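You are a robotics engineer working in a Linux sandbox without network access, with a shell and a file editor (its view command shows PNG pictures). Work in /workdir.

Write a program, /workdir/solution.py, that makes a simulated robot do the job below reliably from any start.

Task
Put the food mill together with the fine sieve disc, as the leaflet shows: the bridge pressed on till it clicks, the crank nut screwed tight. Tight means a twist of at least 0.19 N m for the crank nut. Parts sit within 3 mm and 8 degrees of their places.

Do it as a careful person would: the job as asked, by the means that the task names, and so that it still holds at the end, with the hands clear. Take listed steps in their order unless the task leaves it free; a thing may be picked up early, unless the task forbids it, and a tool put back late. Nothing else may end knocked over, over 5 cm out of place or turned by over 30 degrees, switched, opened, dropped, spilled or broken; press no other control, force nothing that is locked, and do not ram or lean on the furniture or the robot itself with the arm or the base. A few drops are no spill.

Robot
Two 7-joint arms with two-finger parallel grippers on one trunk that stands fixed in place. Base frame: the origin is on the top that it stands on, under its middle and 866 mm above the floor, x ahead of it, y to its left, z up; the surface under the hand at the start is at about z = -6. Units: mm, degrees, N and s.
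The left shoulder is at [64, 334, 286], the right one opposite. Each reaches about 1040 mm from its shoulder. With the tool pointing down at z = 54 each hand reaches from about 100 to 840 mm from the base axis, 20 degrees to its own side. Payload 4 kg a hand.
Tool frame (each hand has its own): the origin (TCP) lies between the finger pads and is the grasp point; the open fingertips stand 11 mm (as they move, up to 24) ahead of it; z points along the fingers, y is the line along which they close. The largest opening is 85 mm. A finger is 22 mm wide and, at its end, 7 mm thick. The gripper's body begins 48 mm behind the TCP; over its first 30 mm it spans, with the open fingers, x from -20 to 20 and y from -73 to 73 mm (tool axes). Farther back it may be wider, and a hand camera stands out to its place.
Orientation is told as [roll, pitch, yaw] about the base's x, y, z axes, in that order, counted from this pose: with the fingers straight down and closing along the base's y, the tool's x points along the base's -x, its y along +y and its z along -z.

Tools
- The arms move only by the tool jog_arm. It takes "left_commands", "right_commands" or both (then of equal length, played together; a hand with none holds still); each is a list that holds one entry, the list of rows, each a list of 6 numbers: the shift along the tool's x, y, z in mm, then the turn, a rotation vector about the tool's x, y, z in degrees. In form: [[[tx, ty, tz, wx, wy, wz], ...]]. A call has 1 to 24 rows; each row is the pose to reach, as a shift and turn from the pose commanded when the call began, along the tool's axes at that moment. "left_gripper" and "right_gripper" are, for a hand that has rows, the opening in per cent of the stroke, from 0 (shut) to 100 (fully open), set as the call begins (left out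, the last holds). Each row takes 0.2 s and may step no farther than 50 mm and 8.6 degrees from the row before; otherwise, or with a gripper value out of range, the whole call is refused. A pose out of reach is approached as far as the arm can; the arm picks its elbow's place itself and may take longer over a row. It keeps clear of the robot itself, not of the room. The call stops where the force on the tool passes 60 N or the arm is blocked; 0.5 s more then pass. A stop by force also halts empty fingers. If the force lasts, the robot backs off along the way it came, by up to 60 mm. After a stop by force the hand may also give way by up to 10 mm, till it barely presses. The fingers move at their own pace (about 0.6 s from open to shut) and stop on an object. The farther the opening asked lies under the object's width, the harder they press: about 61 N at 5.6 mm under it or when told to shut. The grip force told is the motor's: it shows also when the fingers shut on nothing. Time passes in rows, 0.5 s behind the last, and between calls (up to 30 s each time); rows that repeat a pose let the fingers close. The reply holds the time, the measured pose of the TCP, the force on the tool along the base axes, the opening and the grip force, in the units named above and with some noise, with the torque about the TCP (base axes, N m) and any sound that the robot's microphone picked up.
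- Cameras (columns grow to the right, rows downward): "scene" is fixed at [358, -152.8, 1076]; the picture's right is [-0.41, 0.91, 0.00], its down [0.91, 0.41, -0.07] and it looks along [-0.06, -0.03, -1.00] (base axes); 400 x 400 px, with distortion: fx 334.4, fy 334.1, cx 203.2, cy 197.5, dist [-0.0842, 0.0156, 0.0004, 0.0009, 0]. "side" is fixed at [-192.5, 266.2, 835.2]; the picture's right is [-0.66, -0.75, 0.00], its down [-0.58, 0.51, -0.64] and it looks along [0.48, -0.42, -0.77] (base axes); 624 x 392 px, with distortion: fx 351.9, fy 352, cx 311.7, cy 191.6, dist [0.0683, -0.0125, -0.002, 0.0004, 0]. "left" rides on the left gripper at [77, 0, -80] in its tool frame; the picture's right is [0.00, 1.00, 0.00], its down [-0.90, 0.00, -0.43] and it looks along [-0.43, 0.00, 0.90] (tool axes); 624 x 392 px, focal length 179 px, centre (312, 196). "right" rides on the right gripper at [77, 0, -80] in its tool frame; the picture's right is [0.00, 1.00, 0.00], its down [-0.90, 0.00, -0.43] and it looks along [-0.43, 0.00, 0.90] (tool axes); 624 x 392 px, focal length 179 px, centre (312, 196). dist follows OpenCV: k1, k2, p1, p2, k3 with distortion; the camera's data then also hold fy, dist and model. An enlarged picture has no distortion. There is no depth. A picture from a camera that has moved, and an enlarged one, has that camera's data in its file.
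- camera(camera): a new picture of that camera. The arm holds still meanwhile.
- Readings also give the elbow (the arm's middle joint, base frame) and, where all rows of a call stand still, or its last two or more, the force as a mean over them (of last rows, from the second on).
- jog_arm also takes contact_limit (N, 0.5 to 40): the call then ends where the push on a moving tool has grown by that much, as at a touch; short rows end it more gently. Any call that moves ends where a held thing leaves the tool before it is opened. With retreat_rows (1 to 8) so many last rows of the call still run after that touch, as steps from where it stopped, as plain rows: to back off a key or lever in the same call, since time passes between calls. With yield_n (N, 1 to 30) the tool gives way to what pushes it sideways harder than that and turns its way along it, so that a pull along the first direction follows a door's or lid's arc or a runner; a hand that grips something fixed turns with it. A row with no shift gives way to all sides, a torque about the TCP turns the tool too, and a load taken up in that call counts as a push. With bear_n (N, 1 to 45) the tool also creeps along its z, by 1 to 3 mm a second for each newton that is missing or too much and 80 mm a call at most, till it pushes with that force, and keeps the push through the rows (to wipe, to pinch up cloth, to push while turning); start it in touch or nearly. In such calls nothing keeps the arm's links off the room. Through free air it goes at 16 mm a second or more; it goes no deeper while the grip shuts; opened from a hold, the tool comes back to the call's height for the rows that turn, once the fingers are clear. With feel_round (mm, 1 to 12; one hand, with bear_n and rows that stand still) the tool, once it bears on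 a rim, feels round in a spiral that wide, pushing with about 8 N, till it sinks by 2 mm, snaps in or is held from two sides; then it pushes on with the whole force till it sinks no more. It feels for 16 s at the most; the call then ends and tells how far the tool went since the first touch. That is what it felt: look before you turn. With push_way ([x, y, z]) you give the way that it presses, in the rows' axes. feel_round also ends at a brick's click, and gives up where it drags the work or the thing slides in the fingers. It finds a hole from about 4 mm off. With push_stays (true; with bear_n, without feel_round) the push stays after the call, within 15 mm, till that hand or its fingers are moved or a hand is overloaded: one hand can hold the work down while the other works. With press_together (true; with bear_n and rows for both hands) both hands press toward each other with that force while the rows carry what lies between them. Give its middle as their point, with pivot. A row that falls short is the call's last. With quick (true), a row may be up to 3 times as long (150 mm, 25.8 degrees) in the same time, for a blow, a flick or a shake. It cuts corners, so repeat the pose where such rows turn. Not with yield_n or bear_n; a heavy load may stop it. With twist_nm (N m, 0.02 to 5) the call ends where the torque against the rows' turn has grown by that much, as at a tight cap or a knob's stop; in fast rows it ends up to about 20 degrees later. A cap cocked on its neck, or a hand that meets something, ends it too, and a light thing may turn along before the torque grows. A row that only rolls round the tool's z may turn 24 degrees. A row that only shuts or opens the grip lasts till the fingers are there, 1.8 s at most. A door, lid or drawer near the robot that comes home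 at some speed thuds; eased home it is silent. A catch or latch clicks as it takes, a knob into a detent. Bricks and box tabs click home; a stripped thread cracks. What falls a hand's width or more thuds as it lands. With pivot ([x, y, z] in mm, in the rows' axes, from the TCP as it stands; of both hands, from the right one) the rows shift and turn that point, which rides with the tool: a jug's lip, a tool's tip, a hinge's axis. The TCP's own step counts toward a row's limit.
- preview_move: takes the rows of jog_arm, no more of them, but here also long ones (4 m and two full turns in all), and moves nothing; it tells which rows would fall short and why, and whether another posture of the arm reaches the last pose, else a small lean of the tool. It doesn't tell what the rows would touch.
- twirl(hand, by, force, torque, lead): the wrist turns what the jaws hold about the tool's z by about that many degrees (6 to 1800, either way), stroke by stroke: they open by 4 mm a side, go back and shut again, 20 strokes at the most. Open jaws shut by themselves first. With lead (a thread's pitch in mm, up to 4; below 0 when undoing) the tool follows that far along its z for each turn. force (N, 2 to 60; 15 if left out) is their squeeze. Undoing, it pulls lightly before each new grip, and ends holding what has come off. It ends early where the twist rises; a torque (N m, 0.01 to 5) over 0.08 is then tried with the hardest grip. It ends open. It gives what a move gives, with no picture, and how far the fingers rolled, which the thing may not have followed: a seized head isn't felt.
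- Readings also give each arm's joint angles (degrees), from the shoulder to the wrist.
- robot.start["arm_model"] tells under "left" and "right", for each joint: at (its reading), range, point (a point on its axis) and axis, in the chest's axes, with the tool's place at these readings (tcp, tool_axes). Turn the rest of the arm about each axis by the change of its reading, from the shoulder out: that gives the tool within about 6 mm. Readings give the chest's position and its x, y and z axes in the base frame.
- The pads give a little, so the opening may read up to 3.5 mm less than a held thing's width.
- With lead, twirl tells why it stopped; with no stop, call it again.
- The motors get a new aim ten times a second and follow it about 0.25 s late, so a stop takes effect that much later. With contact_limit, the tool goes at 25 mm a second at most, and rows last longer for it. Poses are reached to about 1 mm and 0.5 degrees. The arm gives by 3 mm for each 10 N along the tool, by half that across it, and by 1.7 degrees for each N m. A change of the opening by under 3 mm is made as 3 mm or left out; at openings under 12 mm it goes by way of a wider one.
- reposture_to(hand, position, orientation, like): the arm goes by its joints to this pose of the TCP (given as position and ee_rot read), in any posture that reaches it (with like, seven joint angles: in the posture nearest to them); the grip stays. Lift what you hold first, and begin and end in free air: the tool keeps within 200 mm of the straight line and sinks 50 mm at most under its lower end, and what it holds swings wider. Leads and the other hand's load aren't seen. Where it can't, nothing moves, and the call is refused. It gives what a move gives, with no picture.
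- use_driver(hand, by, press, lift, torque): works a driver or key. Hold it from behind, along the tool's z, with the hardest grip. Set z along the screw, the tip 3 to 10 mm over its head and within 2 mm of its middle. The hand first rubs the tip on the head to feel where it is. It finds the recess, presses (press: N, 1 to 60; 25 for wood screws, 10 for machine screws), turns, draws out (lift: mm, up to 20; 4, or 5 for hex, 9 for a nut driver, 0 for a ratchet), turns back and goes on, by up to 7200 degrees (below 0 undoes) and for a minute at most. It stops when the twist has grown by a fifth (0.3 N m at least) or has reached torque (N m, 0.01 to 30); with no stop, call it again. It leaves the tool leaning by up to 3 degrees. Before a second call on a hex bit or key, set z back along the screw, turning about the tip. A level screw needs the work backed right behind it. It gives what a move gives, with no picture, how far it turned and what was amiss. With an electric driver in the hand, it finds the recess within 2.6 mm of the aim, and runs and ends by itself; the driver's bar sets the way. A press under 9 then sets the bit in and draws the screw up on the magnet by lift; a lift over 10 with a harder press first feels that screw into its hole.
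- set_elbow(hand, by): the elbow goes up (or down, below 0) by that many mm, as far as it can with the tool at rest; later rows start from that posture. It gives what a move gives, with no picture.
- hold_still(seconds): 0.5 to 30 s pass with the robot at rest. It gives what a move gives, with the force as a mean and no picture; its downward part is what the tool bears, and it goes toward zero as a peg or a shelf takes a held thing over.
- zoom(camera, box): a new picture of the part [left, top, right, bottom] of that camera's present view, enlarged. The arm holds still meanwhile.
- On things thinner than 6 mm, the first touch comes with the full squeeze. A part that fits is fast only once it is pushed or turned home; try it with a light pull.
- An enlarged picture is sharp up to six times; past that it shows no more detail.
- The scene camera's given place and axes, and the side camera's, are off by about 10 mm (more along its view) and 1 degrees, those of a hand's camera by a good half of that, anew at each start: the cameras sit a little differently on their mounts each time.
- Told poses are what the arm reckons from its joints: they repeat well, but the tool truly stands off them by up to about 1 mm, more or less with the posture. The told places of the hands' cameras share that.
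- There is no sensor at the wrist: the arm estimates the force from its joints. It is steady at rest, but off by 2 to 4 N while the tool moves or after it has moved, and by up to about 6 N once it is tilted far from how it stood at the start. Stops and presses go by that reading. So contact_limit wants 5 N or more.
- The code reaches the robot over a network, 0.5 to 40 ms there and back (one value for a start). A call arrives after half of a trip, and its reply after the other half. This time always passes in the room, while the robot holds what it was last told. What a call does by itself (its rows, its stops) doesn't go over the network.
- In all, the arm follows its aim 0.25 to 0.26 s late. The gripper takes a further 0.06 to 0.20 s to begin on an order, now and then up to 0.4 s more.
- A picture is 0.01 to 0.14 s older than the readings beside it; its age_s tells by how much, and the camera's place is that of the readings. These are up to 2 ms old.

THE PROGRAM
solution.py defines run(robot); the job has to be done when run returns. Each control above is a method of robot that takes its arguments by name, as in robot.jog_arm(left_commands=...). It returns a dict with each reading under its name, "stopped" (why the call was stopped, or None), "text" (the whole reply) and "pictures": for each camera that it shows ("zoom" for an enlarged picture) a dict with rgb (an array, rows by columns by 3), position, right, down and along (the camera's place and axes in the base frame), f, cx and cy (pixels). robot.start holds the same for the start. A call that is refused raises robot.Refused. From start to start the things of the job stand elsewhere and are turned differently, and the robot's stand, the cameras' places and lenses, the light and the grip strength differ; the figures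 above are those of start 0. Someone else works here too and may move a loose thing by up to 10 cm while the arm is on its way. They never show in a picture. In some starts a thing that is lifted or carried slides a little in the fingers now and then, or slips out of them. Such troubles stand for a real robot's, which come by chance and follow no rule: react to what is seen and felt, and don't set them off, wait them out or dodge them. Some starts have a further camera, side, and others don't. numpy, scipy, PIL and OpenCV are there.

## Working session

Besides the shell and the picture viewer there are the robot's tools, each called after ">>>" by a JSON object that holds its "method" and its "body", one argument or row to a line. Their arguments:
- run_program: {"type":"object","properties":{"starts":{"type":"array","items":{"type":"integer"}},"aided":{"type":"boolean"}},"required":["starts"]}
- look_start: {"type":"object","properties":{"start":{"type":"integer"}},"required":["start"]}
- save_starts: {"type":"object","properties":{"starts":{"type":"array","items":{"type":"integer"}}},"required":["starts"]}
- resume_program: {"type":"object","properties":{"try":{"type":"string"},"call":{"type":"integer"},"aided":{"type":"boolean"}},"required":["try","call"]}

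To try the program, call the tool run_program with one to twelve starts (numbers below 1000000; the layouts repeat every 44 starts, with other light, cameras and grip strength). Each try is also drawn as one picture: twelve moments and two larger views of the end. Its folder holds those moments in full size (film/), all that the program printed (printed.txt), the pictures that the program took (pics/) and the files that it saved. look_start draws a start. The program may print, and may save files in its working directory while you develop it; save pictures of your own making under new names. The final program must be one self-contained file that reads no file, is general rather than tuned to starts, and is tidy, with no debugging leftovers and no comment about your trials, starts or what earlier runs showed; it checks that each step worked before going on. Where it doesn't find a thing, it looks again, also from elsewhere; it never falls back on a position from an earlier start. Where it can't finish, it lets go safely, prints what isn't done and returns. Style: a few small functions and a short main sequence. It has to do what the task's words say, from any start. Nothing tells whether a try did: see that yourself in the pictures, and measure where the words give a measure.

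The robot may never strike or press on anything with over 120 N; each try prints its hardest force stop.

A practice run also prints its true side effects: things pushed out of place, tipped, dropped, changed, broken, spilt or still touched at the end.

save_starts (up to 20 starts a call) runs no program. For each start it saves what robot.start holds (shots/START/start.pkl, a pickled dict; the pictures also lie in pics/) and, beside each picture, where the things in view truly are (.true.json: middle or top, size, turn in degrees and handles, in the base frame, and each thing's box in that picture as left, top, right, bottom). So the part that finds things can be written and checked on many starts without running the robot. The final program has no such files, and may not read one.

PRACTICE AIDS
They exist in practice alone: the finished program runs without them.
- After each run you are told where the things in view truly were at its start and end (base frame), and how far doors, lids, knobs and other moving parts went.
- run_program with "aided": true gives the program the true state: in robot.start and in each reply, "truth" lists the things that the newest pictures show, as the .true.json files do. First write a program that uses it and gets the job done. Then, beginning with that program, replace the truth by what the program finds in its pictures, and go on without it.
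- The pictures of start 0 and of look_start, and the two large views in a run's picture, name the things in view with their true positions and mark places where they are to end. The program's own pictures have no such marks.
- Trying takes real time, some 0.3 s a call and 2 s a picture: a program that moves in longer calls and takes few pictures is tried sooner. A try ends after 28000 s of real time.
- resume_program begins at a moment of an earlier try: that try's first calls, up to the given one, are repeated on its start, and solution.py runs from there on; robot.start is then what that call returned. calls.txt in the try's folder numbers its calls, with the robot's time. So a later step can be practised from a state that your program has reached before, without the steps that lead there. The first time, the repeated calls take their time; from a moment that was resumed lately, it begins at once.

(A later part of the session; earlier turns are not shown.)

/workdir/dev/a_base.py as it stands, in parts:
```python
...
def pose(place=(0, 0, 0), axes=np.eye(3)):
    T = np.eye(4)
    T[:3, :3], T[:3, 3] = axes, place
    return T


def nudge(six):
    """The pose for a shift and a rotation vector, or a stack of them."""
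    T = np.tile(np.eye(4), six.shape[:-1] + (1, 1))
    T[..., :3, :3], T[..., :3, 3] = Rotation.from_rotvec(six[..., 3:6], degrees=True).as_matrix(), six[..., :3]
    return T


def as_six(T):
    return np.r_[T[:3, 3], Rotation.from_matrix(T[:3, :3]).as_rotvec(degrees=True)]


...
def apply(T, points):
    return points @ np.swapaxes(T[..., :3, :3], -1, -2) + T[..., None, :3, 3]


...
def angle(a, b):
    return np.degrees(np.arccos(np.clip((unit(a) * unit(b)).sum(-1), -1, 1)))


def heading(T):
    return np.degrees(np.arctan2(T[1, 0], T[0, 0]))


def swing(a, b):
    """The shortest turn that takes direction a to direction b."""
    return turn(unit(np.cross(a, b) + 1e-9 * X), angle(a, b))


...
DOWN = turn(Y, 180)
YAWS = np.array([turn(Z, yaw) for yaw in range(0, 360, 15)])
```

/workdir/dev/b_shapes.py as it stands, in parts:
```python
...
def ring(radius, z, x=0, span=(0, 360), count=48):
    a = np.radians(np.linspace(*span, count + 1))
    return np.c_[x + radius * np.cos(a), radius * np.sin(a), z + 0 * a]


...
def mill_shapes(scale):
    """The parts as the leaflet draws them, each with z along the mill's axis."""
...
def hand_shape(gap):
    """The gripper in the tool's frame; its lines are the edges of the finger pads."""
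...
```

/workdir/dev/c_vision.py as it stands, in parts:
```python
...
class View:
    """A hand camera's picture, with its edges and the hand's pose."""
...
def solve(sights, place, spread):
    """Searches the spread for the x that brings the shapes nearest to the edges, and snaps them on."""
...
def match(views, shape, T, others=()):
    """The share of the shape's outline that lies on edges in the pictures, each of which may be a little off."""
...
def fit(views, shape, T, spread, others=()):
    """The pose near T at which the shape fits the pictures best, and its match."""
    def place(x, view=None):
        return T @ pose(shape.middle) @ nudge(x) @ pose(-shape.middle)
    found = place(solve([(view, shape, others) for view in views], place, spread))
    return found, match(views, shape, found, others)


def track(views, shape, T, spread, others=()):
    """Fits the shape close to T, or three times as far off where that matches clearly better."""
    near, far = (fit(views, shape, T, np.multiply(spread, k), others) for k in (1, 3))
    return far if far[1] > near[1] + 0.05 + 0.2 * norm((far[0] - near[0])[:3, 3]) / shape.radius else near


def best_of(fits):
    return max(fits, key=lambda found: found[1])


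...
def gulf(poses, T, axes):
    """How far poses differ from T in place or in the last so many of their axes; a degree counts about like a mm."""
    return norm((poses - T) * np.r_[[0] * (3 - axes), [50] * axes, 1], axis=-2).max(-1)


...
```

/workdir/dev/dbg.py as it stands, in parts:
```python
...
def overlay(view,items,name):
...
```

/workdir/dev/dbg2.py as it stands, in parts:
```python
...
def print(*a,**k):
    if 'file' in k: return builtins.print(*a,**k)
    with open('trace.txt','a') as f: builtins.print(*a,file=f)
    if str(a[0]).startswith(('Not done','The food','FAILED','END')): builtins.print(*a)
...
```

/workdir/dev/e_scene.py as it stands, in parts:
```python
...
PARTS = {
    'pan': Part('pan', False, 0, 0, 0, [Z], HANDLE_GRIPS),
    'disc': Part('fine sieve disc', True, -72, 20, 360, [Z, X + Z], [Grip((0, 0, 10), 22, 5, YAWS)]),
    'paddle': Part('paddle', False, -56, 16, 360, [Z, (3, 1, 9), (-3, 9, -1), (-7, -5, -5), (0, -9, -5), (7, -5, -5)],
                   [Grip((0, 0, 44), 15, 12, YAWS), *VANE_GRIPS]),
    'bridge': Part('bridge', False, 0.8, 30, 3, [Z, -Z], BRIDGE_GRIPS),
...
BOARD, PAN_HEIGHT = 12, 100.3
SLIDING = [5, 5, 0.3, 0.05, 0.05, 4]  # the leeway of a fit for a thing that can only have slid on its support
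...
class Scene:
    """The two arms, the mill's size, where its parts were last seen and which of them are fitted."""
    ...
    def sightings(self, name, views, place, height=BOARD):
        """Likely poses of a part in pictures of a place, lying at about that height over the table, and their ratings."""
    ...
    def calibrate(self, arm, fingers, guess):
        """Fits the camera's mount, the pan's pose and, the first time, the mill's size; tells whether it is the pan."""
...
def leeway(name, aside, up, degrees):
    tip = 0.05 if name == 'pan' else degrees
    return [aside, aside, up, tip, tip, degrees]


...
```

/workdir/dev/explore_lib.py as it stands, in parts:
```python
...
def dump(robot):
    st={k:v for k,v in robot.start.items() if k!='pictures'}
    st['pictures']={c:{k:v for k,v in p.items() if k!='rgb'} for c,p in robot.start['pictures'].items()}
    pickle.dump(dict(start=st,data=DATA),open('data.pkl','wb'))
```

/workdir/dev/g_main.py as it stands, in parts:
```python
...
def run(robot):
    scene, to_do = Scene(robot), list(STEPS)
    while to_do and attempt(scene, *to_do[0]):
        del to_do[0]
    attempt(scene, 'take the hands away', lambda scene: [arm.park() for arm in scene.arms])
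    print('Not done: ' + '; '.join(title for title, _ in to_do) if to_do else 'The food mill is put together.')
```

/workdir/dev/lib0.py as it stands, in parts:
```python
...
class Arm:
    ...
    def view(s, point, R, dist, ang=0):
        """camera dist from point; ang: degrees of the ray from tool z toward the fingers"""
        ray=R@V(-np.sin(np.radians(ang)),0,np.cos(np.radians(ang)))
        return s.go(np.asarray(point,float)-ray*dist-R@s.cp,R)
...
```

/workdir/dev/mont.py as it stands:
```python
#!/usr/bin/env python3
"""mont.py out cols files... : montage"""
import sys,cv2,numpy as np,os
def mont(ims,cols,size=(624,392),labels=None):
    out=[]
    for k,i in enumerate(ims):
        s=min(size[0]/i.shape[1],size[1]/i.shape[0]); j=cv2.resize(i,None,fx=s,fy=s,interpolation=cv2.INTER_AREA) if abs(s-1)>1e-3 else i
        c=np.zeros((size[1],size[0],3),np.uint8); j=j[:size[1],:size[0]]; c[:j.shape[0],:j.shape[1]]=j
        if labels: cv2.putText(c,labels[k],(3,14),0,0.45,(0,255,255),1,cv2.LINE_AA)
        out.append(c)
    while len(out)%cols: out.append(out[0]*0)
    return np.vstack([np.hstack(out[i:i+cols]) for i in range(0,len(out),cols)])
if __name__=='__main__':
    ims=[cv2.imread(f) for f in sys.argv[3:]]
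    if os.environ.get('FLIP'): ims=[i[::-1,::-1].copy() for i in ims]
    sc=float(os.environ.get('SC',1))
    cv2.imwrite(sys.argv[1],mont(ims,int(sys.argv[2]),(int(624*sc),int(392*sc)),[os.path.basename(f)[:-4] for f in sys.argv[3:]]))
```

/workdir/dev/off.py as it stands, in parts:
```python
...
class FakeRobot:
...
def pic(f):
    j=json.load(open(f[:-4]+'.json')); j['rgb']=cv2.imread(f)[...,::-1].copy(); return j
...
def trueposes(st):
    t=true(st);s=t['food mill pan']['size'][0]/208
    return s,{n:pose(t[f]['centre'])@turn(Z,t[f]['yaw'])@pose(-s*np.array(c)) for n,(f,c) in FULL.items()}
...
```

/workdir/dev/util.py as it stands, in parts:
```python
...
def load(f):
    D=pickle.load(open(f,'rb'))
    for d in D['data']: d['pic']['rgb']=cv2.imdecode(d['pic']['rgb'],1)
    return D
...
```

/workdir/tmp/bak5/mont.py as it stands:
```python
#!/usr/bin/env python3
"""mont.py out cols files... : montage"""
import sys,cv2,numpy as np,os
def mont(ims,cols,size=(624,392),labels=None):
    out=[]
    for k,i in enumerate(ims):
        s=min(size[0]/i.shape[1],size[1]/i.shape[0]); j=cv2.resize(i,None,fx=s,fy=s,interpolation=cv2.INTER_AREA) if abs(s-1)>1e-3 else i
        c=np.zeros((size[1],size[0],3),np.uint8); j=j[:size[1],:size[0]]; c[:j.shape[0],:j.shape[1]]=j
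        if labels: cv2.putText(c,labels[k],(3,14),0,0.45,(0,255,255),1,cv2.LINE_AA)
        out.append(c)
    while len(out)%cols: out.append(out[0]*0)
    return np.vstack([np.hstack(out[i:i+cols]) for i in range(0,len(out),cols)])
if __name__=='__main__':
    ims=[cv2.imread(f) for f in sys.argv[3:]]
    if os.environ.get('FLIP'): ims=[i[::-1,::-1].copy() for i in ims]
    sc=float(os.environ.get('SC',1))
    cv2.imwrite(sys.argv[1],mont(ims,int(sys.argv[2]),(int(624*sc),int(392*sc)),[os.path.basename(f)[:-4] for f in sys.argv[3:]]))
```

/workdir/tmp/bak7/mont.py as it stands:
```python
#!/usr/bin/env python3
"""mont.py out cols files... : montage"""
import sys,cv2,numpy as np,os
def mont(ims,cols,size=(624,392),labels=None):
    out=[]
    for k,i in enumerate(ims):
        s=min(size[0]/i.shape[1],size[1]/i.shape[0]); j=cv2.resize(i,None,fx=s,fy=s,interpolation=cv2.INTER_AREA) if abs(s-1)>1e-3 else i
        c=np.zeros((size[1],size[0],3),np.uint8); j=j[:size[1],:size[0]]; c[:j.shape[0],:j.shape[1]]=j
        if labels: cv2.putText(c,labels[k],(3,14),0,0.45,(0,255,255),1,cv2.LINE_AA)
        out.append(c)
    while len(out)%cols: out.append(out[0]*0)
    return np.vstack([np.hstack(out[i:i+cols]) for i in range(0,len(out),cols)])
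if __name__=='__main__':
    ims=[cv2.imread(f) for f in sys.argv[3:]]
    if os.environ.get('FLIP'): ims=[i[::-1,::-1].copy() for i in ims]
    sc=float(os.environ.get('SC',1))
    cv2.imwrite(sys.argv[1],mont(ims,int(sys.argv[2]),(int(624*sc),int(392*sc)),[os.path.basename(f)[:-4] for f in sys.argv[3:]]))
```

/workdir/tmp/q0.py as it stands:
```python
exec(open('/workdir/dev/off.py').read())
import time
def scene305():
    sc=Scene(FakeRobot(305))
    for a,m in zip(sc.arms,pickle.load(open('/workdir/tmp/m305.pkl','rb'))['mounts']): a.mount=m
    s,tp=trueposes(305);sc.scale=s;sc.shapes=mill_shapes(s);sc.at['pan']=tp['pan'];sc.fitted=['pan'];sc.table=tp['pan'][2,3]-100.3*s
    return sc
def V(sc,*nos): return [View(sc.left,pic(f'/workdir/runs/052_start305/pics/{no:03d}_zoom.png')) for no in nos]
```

```bash
cd /workdir && cat > tmp/q4.py <<'E'
exec(open('/workdir/tmp/q0.py').read())
sc=scene305();sh=sc.shapes['paddle'];T=pickle.load(open('tmp/T305.pkl','rb'))
base=PARTS['paddle']
def lean(ups,t,n): return [swing(Z,np.array(up))[:3,:3]@v for up in ups for v in ring(t,1,count=n)[1:]]
for tag,ups in (('plus',base.ups+[(5,3.5,8)]),('lean6',lean(base.ups,.36,6))):
    PARTS['paddle']=base._replace(ups=ups)
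    print(tag,min(angle(T[2,:3],np.array(u,float)) for u in ups))
    for views,h in ((V(sc,41),12),(V(sc,285,288,292),6),(V(sc,574,577,581),6))[tag!='plus':]:
        t=time.time();S=sc.sightings('paddle',views,(380,0,0),h)
        print('  sightings %.0f s'%(time.time()-t),'rank',[k for k,(a,p) in enumerate(S) if gulf(p,T,3)<20],[(round(float(a),2),round(gulf(p,T,3))) for a,p in sorted(S,key=lambda i:-i[0])[:6]],flush=True)
E
python tmp/q4.py; for s in 296 306 293; do echo == $s; awk '{t=$2; if (t-p>12) printf "%s:%s(+%d) ", $1,$2,t-p; p=t}' runs/052_start$s/calls.txt; echo; done
```

```text
plus 4.15963144736231
  sightings 8 s rank [0] [(0.77, 5), (0.49, 187), (0.42, 139), (0.41, 71)]
  sightings 46 s rank [0] [(0.77, 0), (0.61, 166), (0.61, 166), (0.57, 174), (0.57, 163), (0.57, 185)]
  sightings 44 s rank [0] [(0.77, 1), (0.6, 180), (0.56, 150), (0.55, 144), (0.55, 155), (0.55, 177)]
lean6 4.7841441618256475
  sightings 113 s rank [0, 1] [(0.77, 0), (0.65, 18), (0.63, 139), (0.6, 145), (0.58, 165), (0.58, 130)]
  sightings 112 s rank [0] [(0.77, 1), (0.61, 163), (0.61, 21), (0.58, 182), (0.58, 186), (0.58, 146)]
== 296
50:107.7(+34) 75:185.8(+31) 157:367.3(+33) 203:479.0(+32) 241:562.4(+17) 262:640.7(+33) 316:766.3(+34) 326:809.8(+27) 336:851.9(+27) 
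== 306
50:111.5(+32) 74:191.8(+31) 117:298.9(+31) 159:397.2(+32) 196:495.9(+31) 206:540.2(+31) 215:584.1(+32) 227:642.8(+34) 237:689.8(+33) 258:766.2(+31) 267:813.0(+34) 303:887.5(+17) 304:904.2(+16) 305:920.9(+16) 319:953.6(+17) 320:970.4(+16) 321:987.1(+16) 357:1083.3(+33) 411:1202.5(+27) 
== 293
51:112.1(+33) 75:193.9(+32) 119:309.8(+31) 162:406.6(+31) 218:539.3(+32) 271:662.7(+31) 
```

View /workdir/runs/052_start306/film.png

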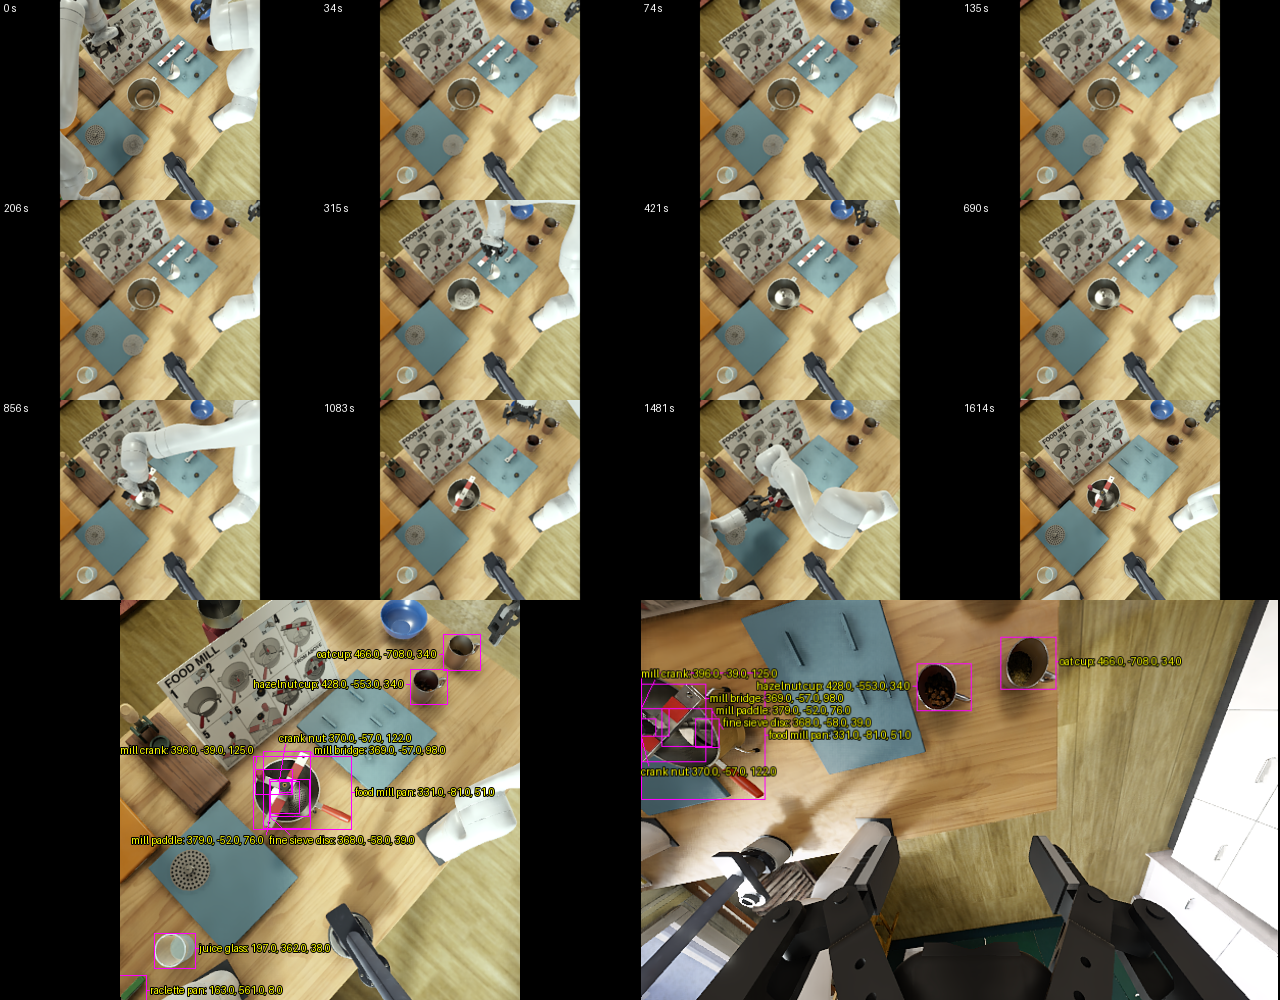

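```bash
cd /workdir && cat dev/ed.py && python - <<'E'
exec(open('/workdir/dev/off.py').read())
fs=sorted(glob.glob('runs/052_start306/pics/*_zoom.png'),key=lambda f:int(os.path.basename(f).split('_')[0]))
fs=[f for f in fs if 105<int(os.path.basename(f).split('_')[0])<425]
print(len(fs))
cv2.imwrite('tmp/m.png',mont([cv2.imread(f) for f in fs],9,(174,110),[os.path.basename(f)[:3] for f in fs]))
E
```

```text
def sub(p,a,b):
    p='/workdir/dev/'+p+'.py'; s=open(p).read(); assert s.count(a)==1,(p,a,s.count(a)); open(p,'w').write(s.replace(a,b))
def swap(p,a,b,new):
    """replace from the text a up to (not including) the text b"""
    p='/workdir/dev/'+p+'.py'; s=open(p).read(); i=s.index(a); j=s.index(b,i+1) if b else len(s); open(p,'w').write(s[:i]+new+s[j:])
72
```

View /workdir/tmp/m.png

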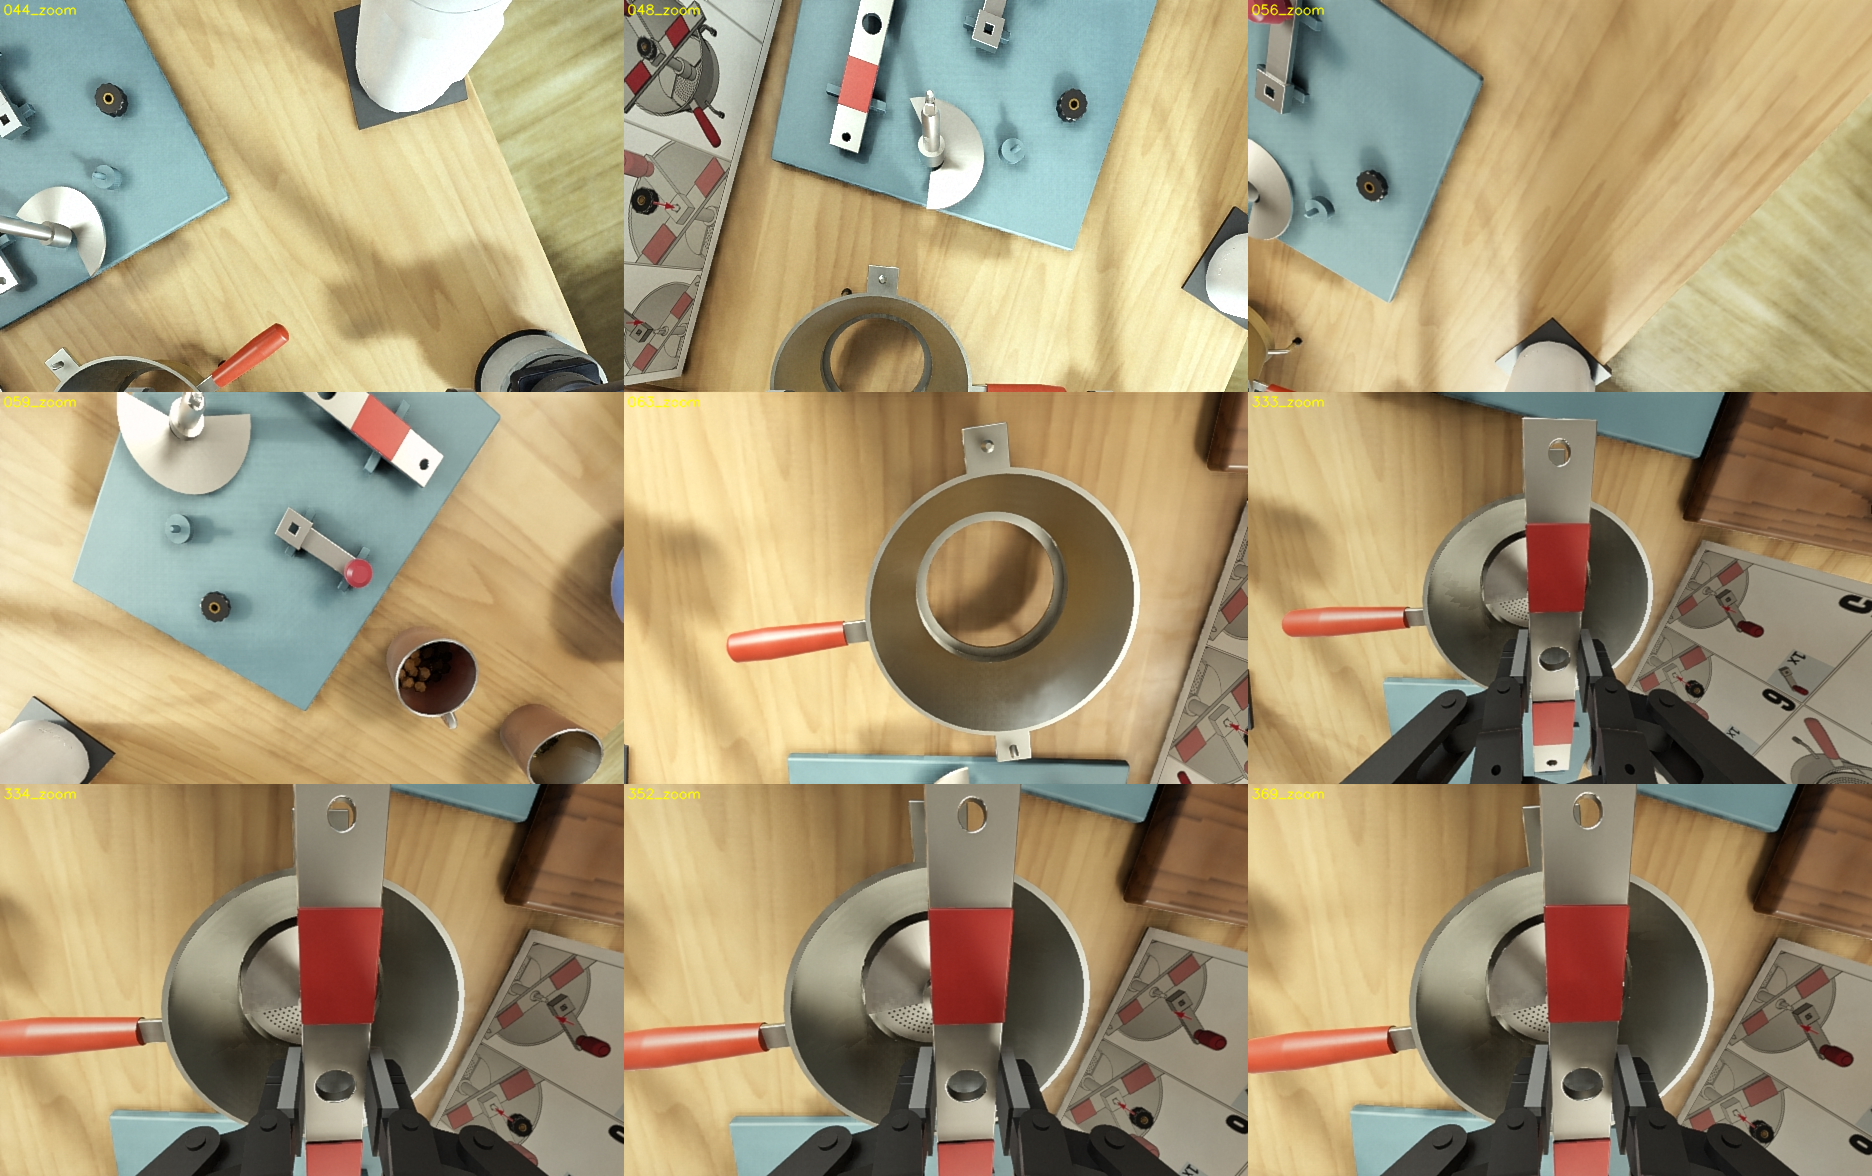

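```bash
cd /workdir && ls runs/052_start306/pics | grep png | head -24 | tr '\n' ' '; P=runs/052_start306/pics; python dev/mont.py tmp/m.png 3 $(ls $P/04[0-9]_zoom.png $P/05[0-9]_zoom.png $P/06[0-9]_zoom.png| sed -n '2,6p') $P/333_zoom.png $P/334_zoom.png $P/352_zoom.png $P/369_zoom.png; sed -n 296,340p runs/052_start306/calls.txt | tr '\n' ';'
```

```text
000_left.png 000_right.png 000_scene.png 000_side.png 005_zoom.png 007_zoom.png 010_zoom.png 015_zoom.png 017_zoom.png 020_zoom.png 023_zoom.png 027_zoom.png 030_zoom.png 034_zoom.png 037_zoom.png 041_zoom.png 044_zoom.png 048_zoom.png 056_zoom.png 059_zoom.png 063_zoom.png 068_zoom.png 073_zoom.png 081_zoom.png 296 860.9 s zoom;297 863.0 s jog_arm;298 864.0 s jog_arm;299 864.9 s jog_arm;300 867.1 s jog_arm;301 868.0 s jog_arm;302 870.3 s jog_arm;303 887.5 s jog_arm;304 904.2 s jog_arm;305 920.9 s jog_arm;306 922.1 s jog_arm;307 923.4 s jog_arm;308 924.6 s jog_arm;309 925.9 s jog_arm;310 925.9 s zoom;311 927.4 s jog_arm;312 927.4 s zoom;313 927.8 s zoom;314 930.2 s jog_arm;315 931.2 s jog_arm;316 932.1 s jog_arm;317 934.3 s jog_arm;318 936.5 s jog_arm;319 953.6 s jog_arm;320 970.4 s jog_arm;321 987.1 s jog_arm;322 988.2 s jog_arm;323 989.6 s jog_arm;324 990.7 s jog_arm;325 992.0 s jog_arm;326 992.1 s zoom;327 993.5 s jog_arm;328 993.6 s zoom;329 994.1 s zoom;330 996.5 s jog_arm;331 997.5 s jog_arm;332 998.4 s jog_arm;333 1000.5 s jog_arm;334 1001.5 s jog_arm;335 1004.5 s jog_arm;336 1005.9 s jog_arm;337 1008.0 s jog_arm;338 1009.1 s jog_arm;339 1010.3 s jog_arm;340 1011.2 s jog_arm;
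```

View /workdir/tmp/m.png

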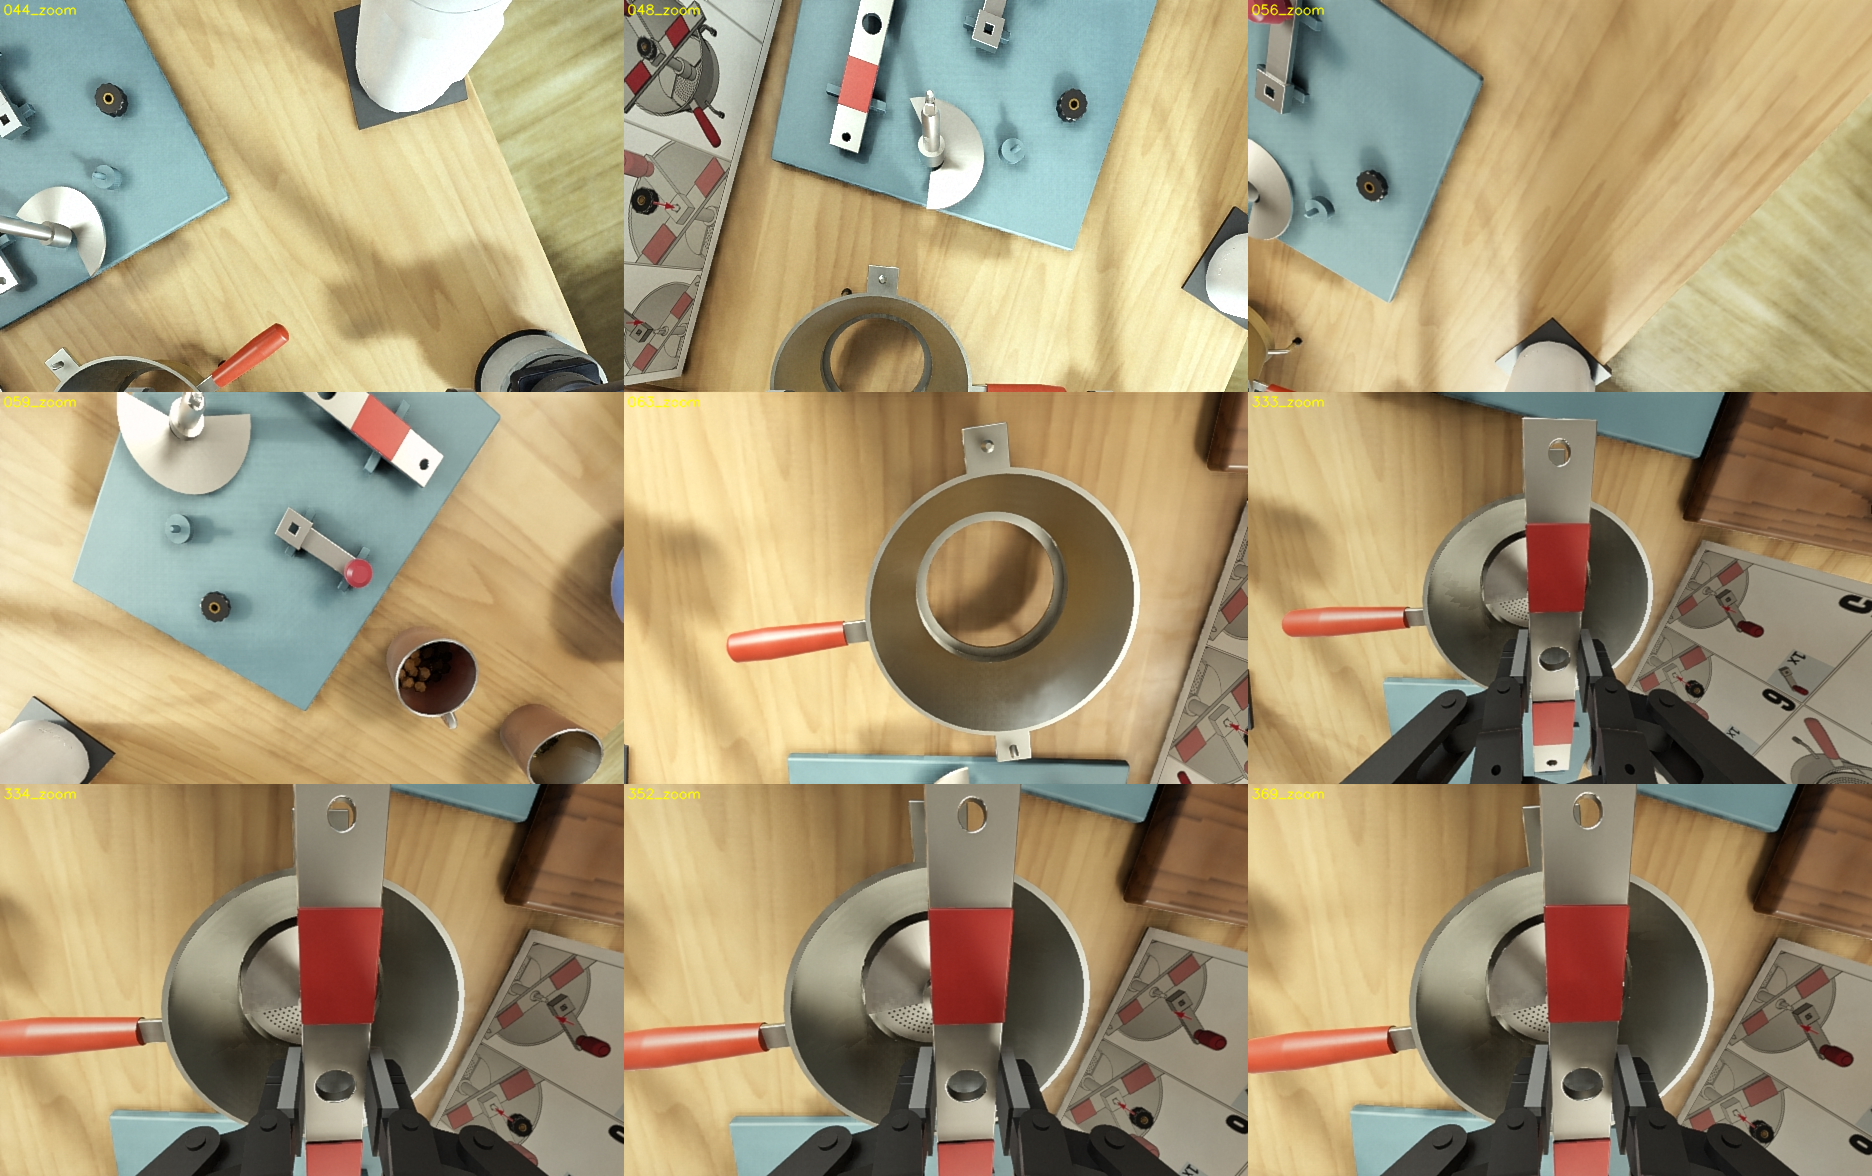

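```bash
cd /workdir && cat > dev/clean.py <<'E'
"""offline: rebuild the calibration of a clean run from its pictures"""
exec(open('/workdir/dev/off.py').read())
import time
def fmt(T): return '%s up%s h%.1f'%(T[:3,3].round(1),(T[:2,2]*57.3).round(1) if T[2,2]>.9 else T[:3,2].round(2),heading(T))
def nos_of(run): return sorted(int(os.path.basename(f).split('_')[0]) for f in glob.glob(f'/workdir/runs/{run}/pics/*_zoom.png'))
def view_of(sc,arm,no,gap=85):
    arm.gap=gap; v=View(arm,pic(f'/workdir/runs/{sc.run}/pics/{no:03d}_zoom.png')); v.no=no; return v
def clean_scene(run):
    st=int(run.split('start')[1]);sc=Scene(FakeRobot(st));sc.run=run;N=sc.nos=nos_of(run);f=f'/workdir/tmp/cal_{run}.pkl'
    if not os.path.exists(f):
        F=[]
        for arm,nos in zip(sc.arms,(N[:3],N[3:6])):
            sights=[(view_of(sc,arm,no,gap),hand_shape(gap),()) for gap,no in zip((10,50,85),nos)]
            shifts=[nudge(solve(sights,lambda x,view:view.tool@nudge(x),[far,far,1.5*far,.3,.3,.3])) for far in (12,18,24)]
            arm.mount=inv(max(shifts,key=lambda T:sum(match([v],h,v.tool@T) for v,h,_ in sights)))@arm.mount;F.append(sights)
        g=trueposes(st)[1]['pan']
        for arm,nos,fi in ((sc.right,N[16:19],F[1]),(sc.left,N[19:22],F[0])):
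            arm.look=lambda *a:[view_of(sc,arm,no) for no in nos]
            assert sc.calibrate(arm,fi,g);g=sc.at['pan']
        pickle.dump(([a.mount for a in sc.arms],sc.scale,sc.at),open(f,'wb'))
    (sc.left.mount,sc.right.mount),sc.scale,sc.at=pickle.load(open(f,'rb'))
    sc.shapes=mill_shapes(sc.scale);sc.fitted=['pan'];sc.table=sc.at['pan'][2,3]-PAN_HEIGHT*sc.scale
    return sc
E
cat > tmp/q5.py <<'E'
exec(open('/workdir/dev/clean.py').read())
sc=clean_scene('052_start306');R=sc.right;pan,br,pd=(sc.shapes[n] for n in('pan','bridge','paddle'))
print([as_six(inv(a.told_mount)@a.mount) for a in sc.arms],sc.scale,fmt(sc.at['pan']),fmt(trueposes(306)[1]['pan']))
T=sc.at['pan'];ims=[]
for no in (134,138,181,184):
    for a in sc.arms:
        t,s=track([view_of(sc,a,no)],pan,T,SLIDING);print(no,a.side,fmt(t),round(s,2))
    T=t
vs=[view_of(sc,R,no) for no in (181,184)]
P,s=best_of(fit(vs,pd,T@pose(-56*sc.scale*Z)@y,leeway('paddle',4,1.5,8),[(pan,T)]) for y in YAWS);print('paddle',fmt(P),s,'tip',apply(inv(T)@P,np.array([[0,0,86.]])))
held=None
for no in (325,330,331,333,334,349,351,352,366,368,369):
    R.load=[] if held is None else [(br,held)]
    v=view_of(sc,R,no,24)
    if no in (330,334,352,369):
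        T,s=track([v],pan,T,SLIDING,[(pd,P)]);print(no,'pan',fmt(T),round(s,2),'bridge in pan',as_six(inv(T)@v.tool@held));ims.append(overlay(v,[(pan,T,())],None))
    else:
        if held is None: B,s=best_of(fit([v],br,v.tool@pose((0,0,19))@DOWN@y,[8]*6) for y in YAWS[::12])
        else: B,s=track([v],br,v.tool@held,[4]*6)
        held=inv(v.tool)@B;print(no,'bridge',fmt(B),round(s,2),'held',as_six(held@DOWN))
        if no in(333,351): ims.append(overlay(v,[(br,B,())],None))
R.load=[]
for no in (383,386,389):
    T,s=track([view_of(sc,R,no)],pan,T,SLIDING);print(no,fmt(T),round(s,2))
cv2.imwrite('tmp/m.png',mont(ims,2))
E
python tmp/q5.py
```

```text
[array([ -0.68,   3.26, -10.59,   0.15,   0.43,  -0.21]), array([-4.05, -0.46, -3.75, -0.39,  0.64,  0.02])] 0.9819018963213694 [372.8 -61.1  91.2] up[ 0. -0.] h-66.9 [372.2 -62.   94. ] up[0. 0.] h-67.0
134 left [374.9 -60.1  91.2] up[0. 0.] h-67.6 0.5
134 right [373.1 -60.9  91.5] up[ 0. -0.] h-67.0 0.78
138 left [371.4 -60.9  91.3] up[ 0.  -0.1] h-66.6 0.5
138 right [373.6 -60.8  91.8] up[-0.  -0.1] h-67.1 0.79
181 left [374.2 -61.3  92.1] up[ 0.  -0.1] h-66.2 0.53
181 right [373.8 -61.5  91.7] up[-0.  -0.1] h-67.1 0.75
184 left [372.1 -62.3  91.9] up[ 0.  -0.1] h-67.4 0.51
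184 right [373.3 -60.5  92. ] up[-0.  -0.2] h-67.2 0.77
paddle [374.3 -61.1  37.9] up[-0.4 -0.1] h1.1 0.8050570962479608 tip [[ 0.86  0.07 31.9 ]]
325 bridge [ 511.3 -321.    46.7] up[1.9 0.2] h103.4 0.95 held [  -1.59   -0.36   16.78    0.73    7.66 -179.58]
330 pan [373.7 -61.8  92.3] up[-0.  -0.1] h-67.1 0.92 bridge in pan [ -0.91  -0.1  100.75  -0.84   1.81 179.94]
331 bridge [373.2 -61.2 193.3] up[1.1 0.9] h112.9 0.92 held [  -1.52   -0.24   16.48    0.7     8.15 -179.61]
333 bridge [373.6 -61.4 134.9] up[-2.8 -1.1] h112.7 0.89 held [  -1.93   -0.04   17.17    1.4     5.77 -179.55]
334 pan [373.5 -62.2  92.7] up[-0.1 -0.1] h-67.1 0.88 bridge in pan [ -0.74   0.65  42.46  -0.27  -4.52 179.69]
349 bridge [371.  -60.8 128.5] up[ 0.7 -0.2] h115.4 0.9 held [  -1.57   -0.4    16.53    0.56    9.53 -179.69]
351 bridge [373.2 -61.8 135.5] up[-2.7 -1.5] h113.0 0.92 held [  -1.59   -0.33   16.54    0.39    9.78 -179.67]
352 pan [372.1 -60.6  93. ] up[-0.1 -0.2] h-65.2 0.91 bridge in pan [  1.41   0.63  42.38   0.28  -4.57 178.16]
366 bridge [372.4 -60.  128.1] up[1.7 0.6] h118.2 0.91 held [  -1.57   -0.5    16.6     0.68   11.44 -179.56]
368 bridge [371.3 -59.3 136.1] up[-2.  -1.4] h115.1 0.88 held [  -1.53   -0.22   16.38    0.7     6.48 -179.86]
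369 pan [372.  -59.8  93.2] up[-0.1 -0.2] h-60.8 0.9 bridge in pan [ -0.92   0.03  42.95   0.22  -3.37 175.88]
383 [372.2 -58.4  92.8] up[-0.1 -0.3] h-60.9 0.68
386 [372.3 -59.   92.5] up[-0.1 -0.3] h-60.9 0.68
389 [372.4 -59.7  92.4] up[-0.1 -0.3] h-60.2 0.6
```

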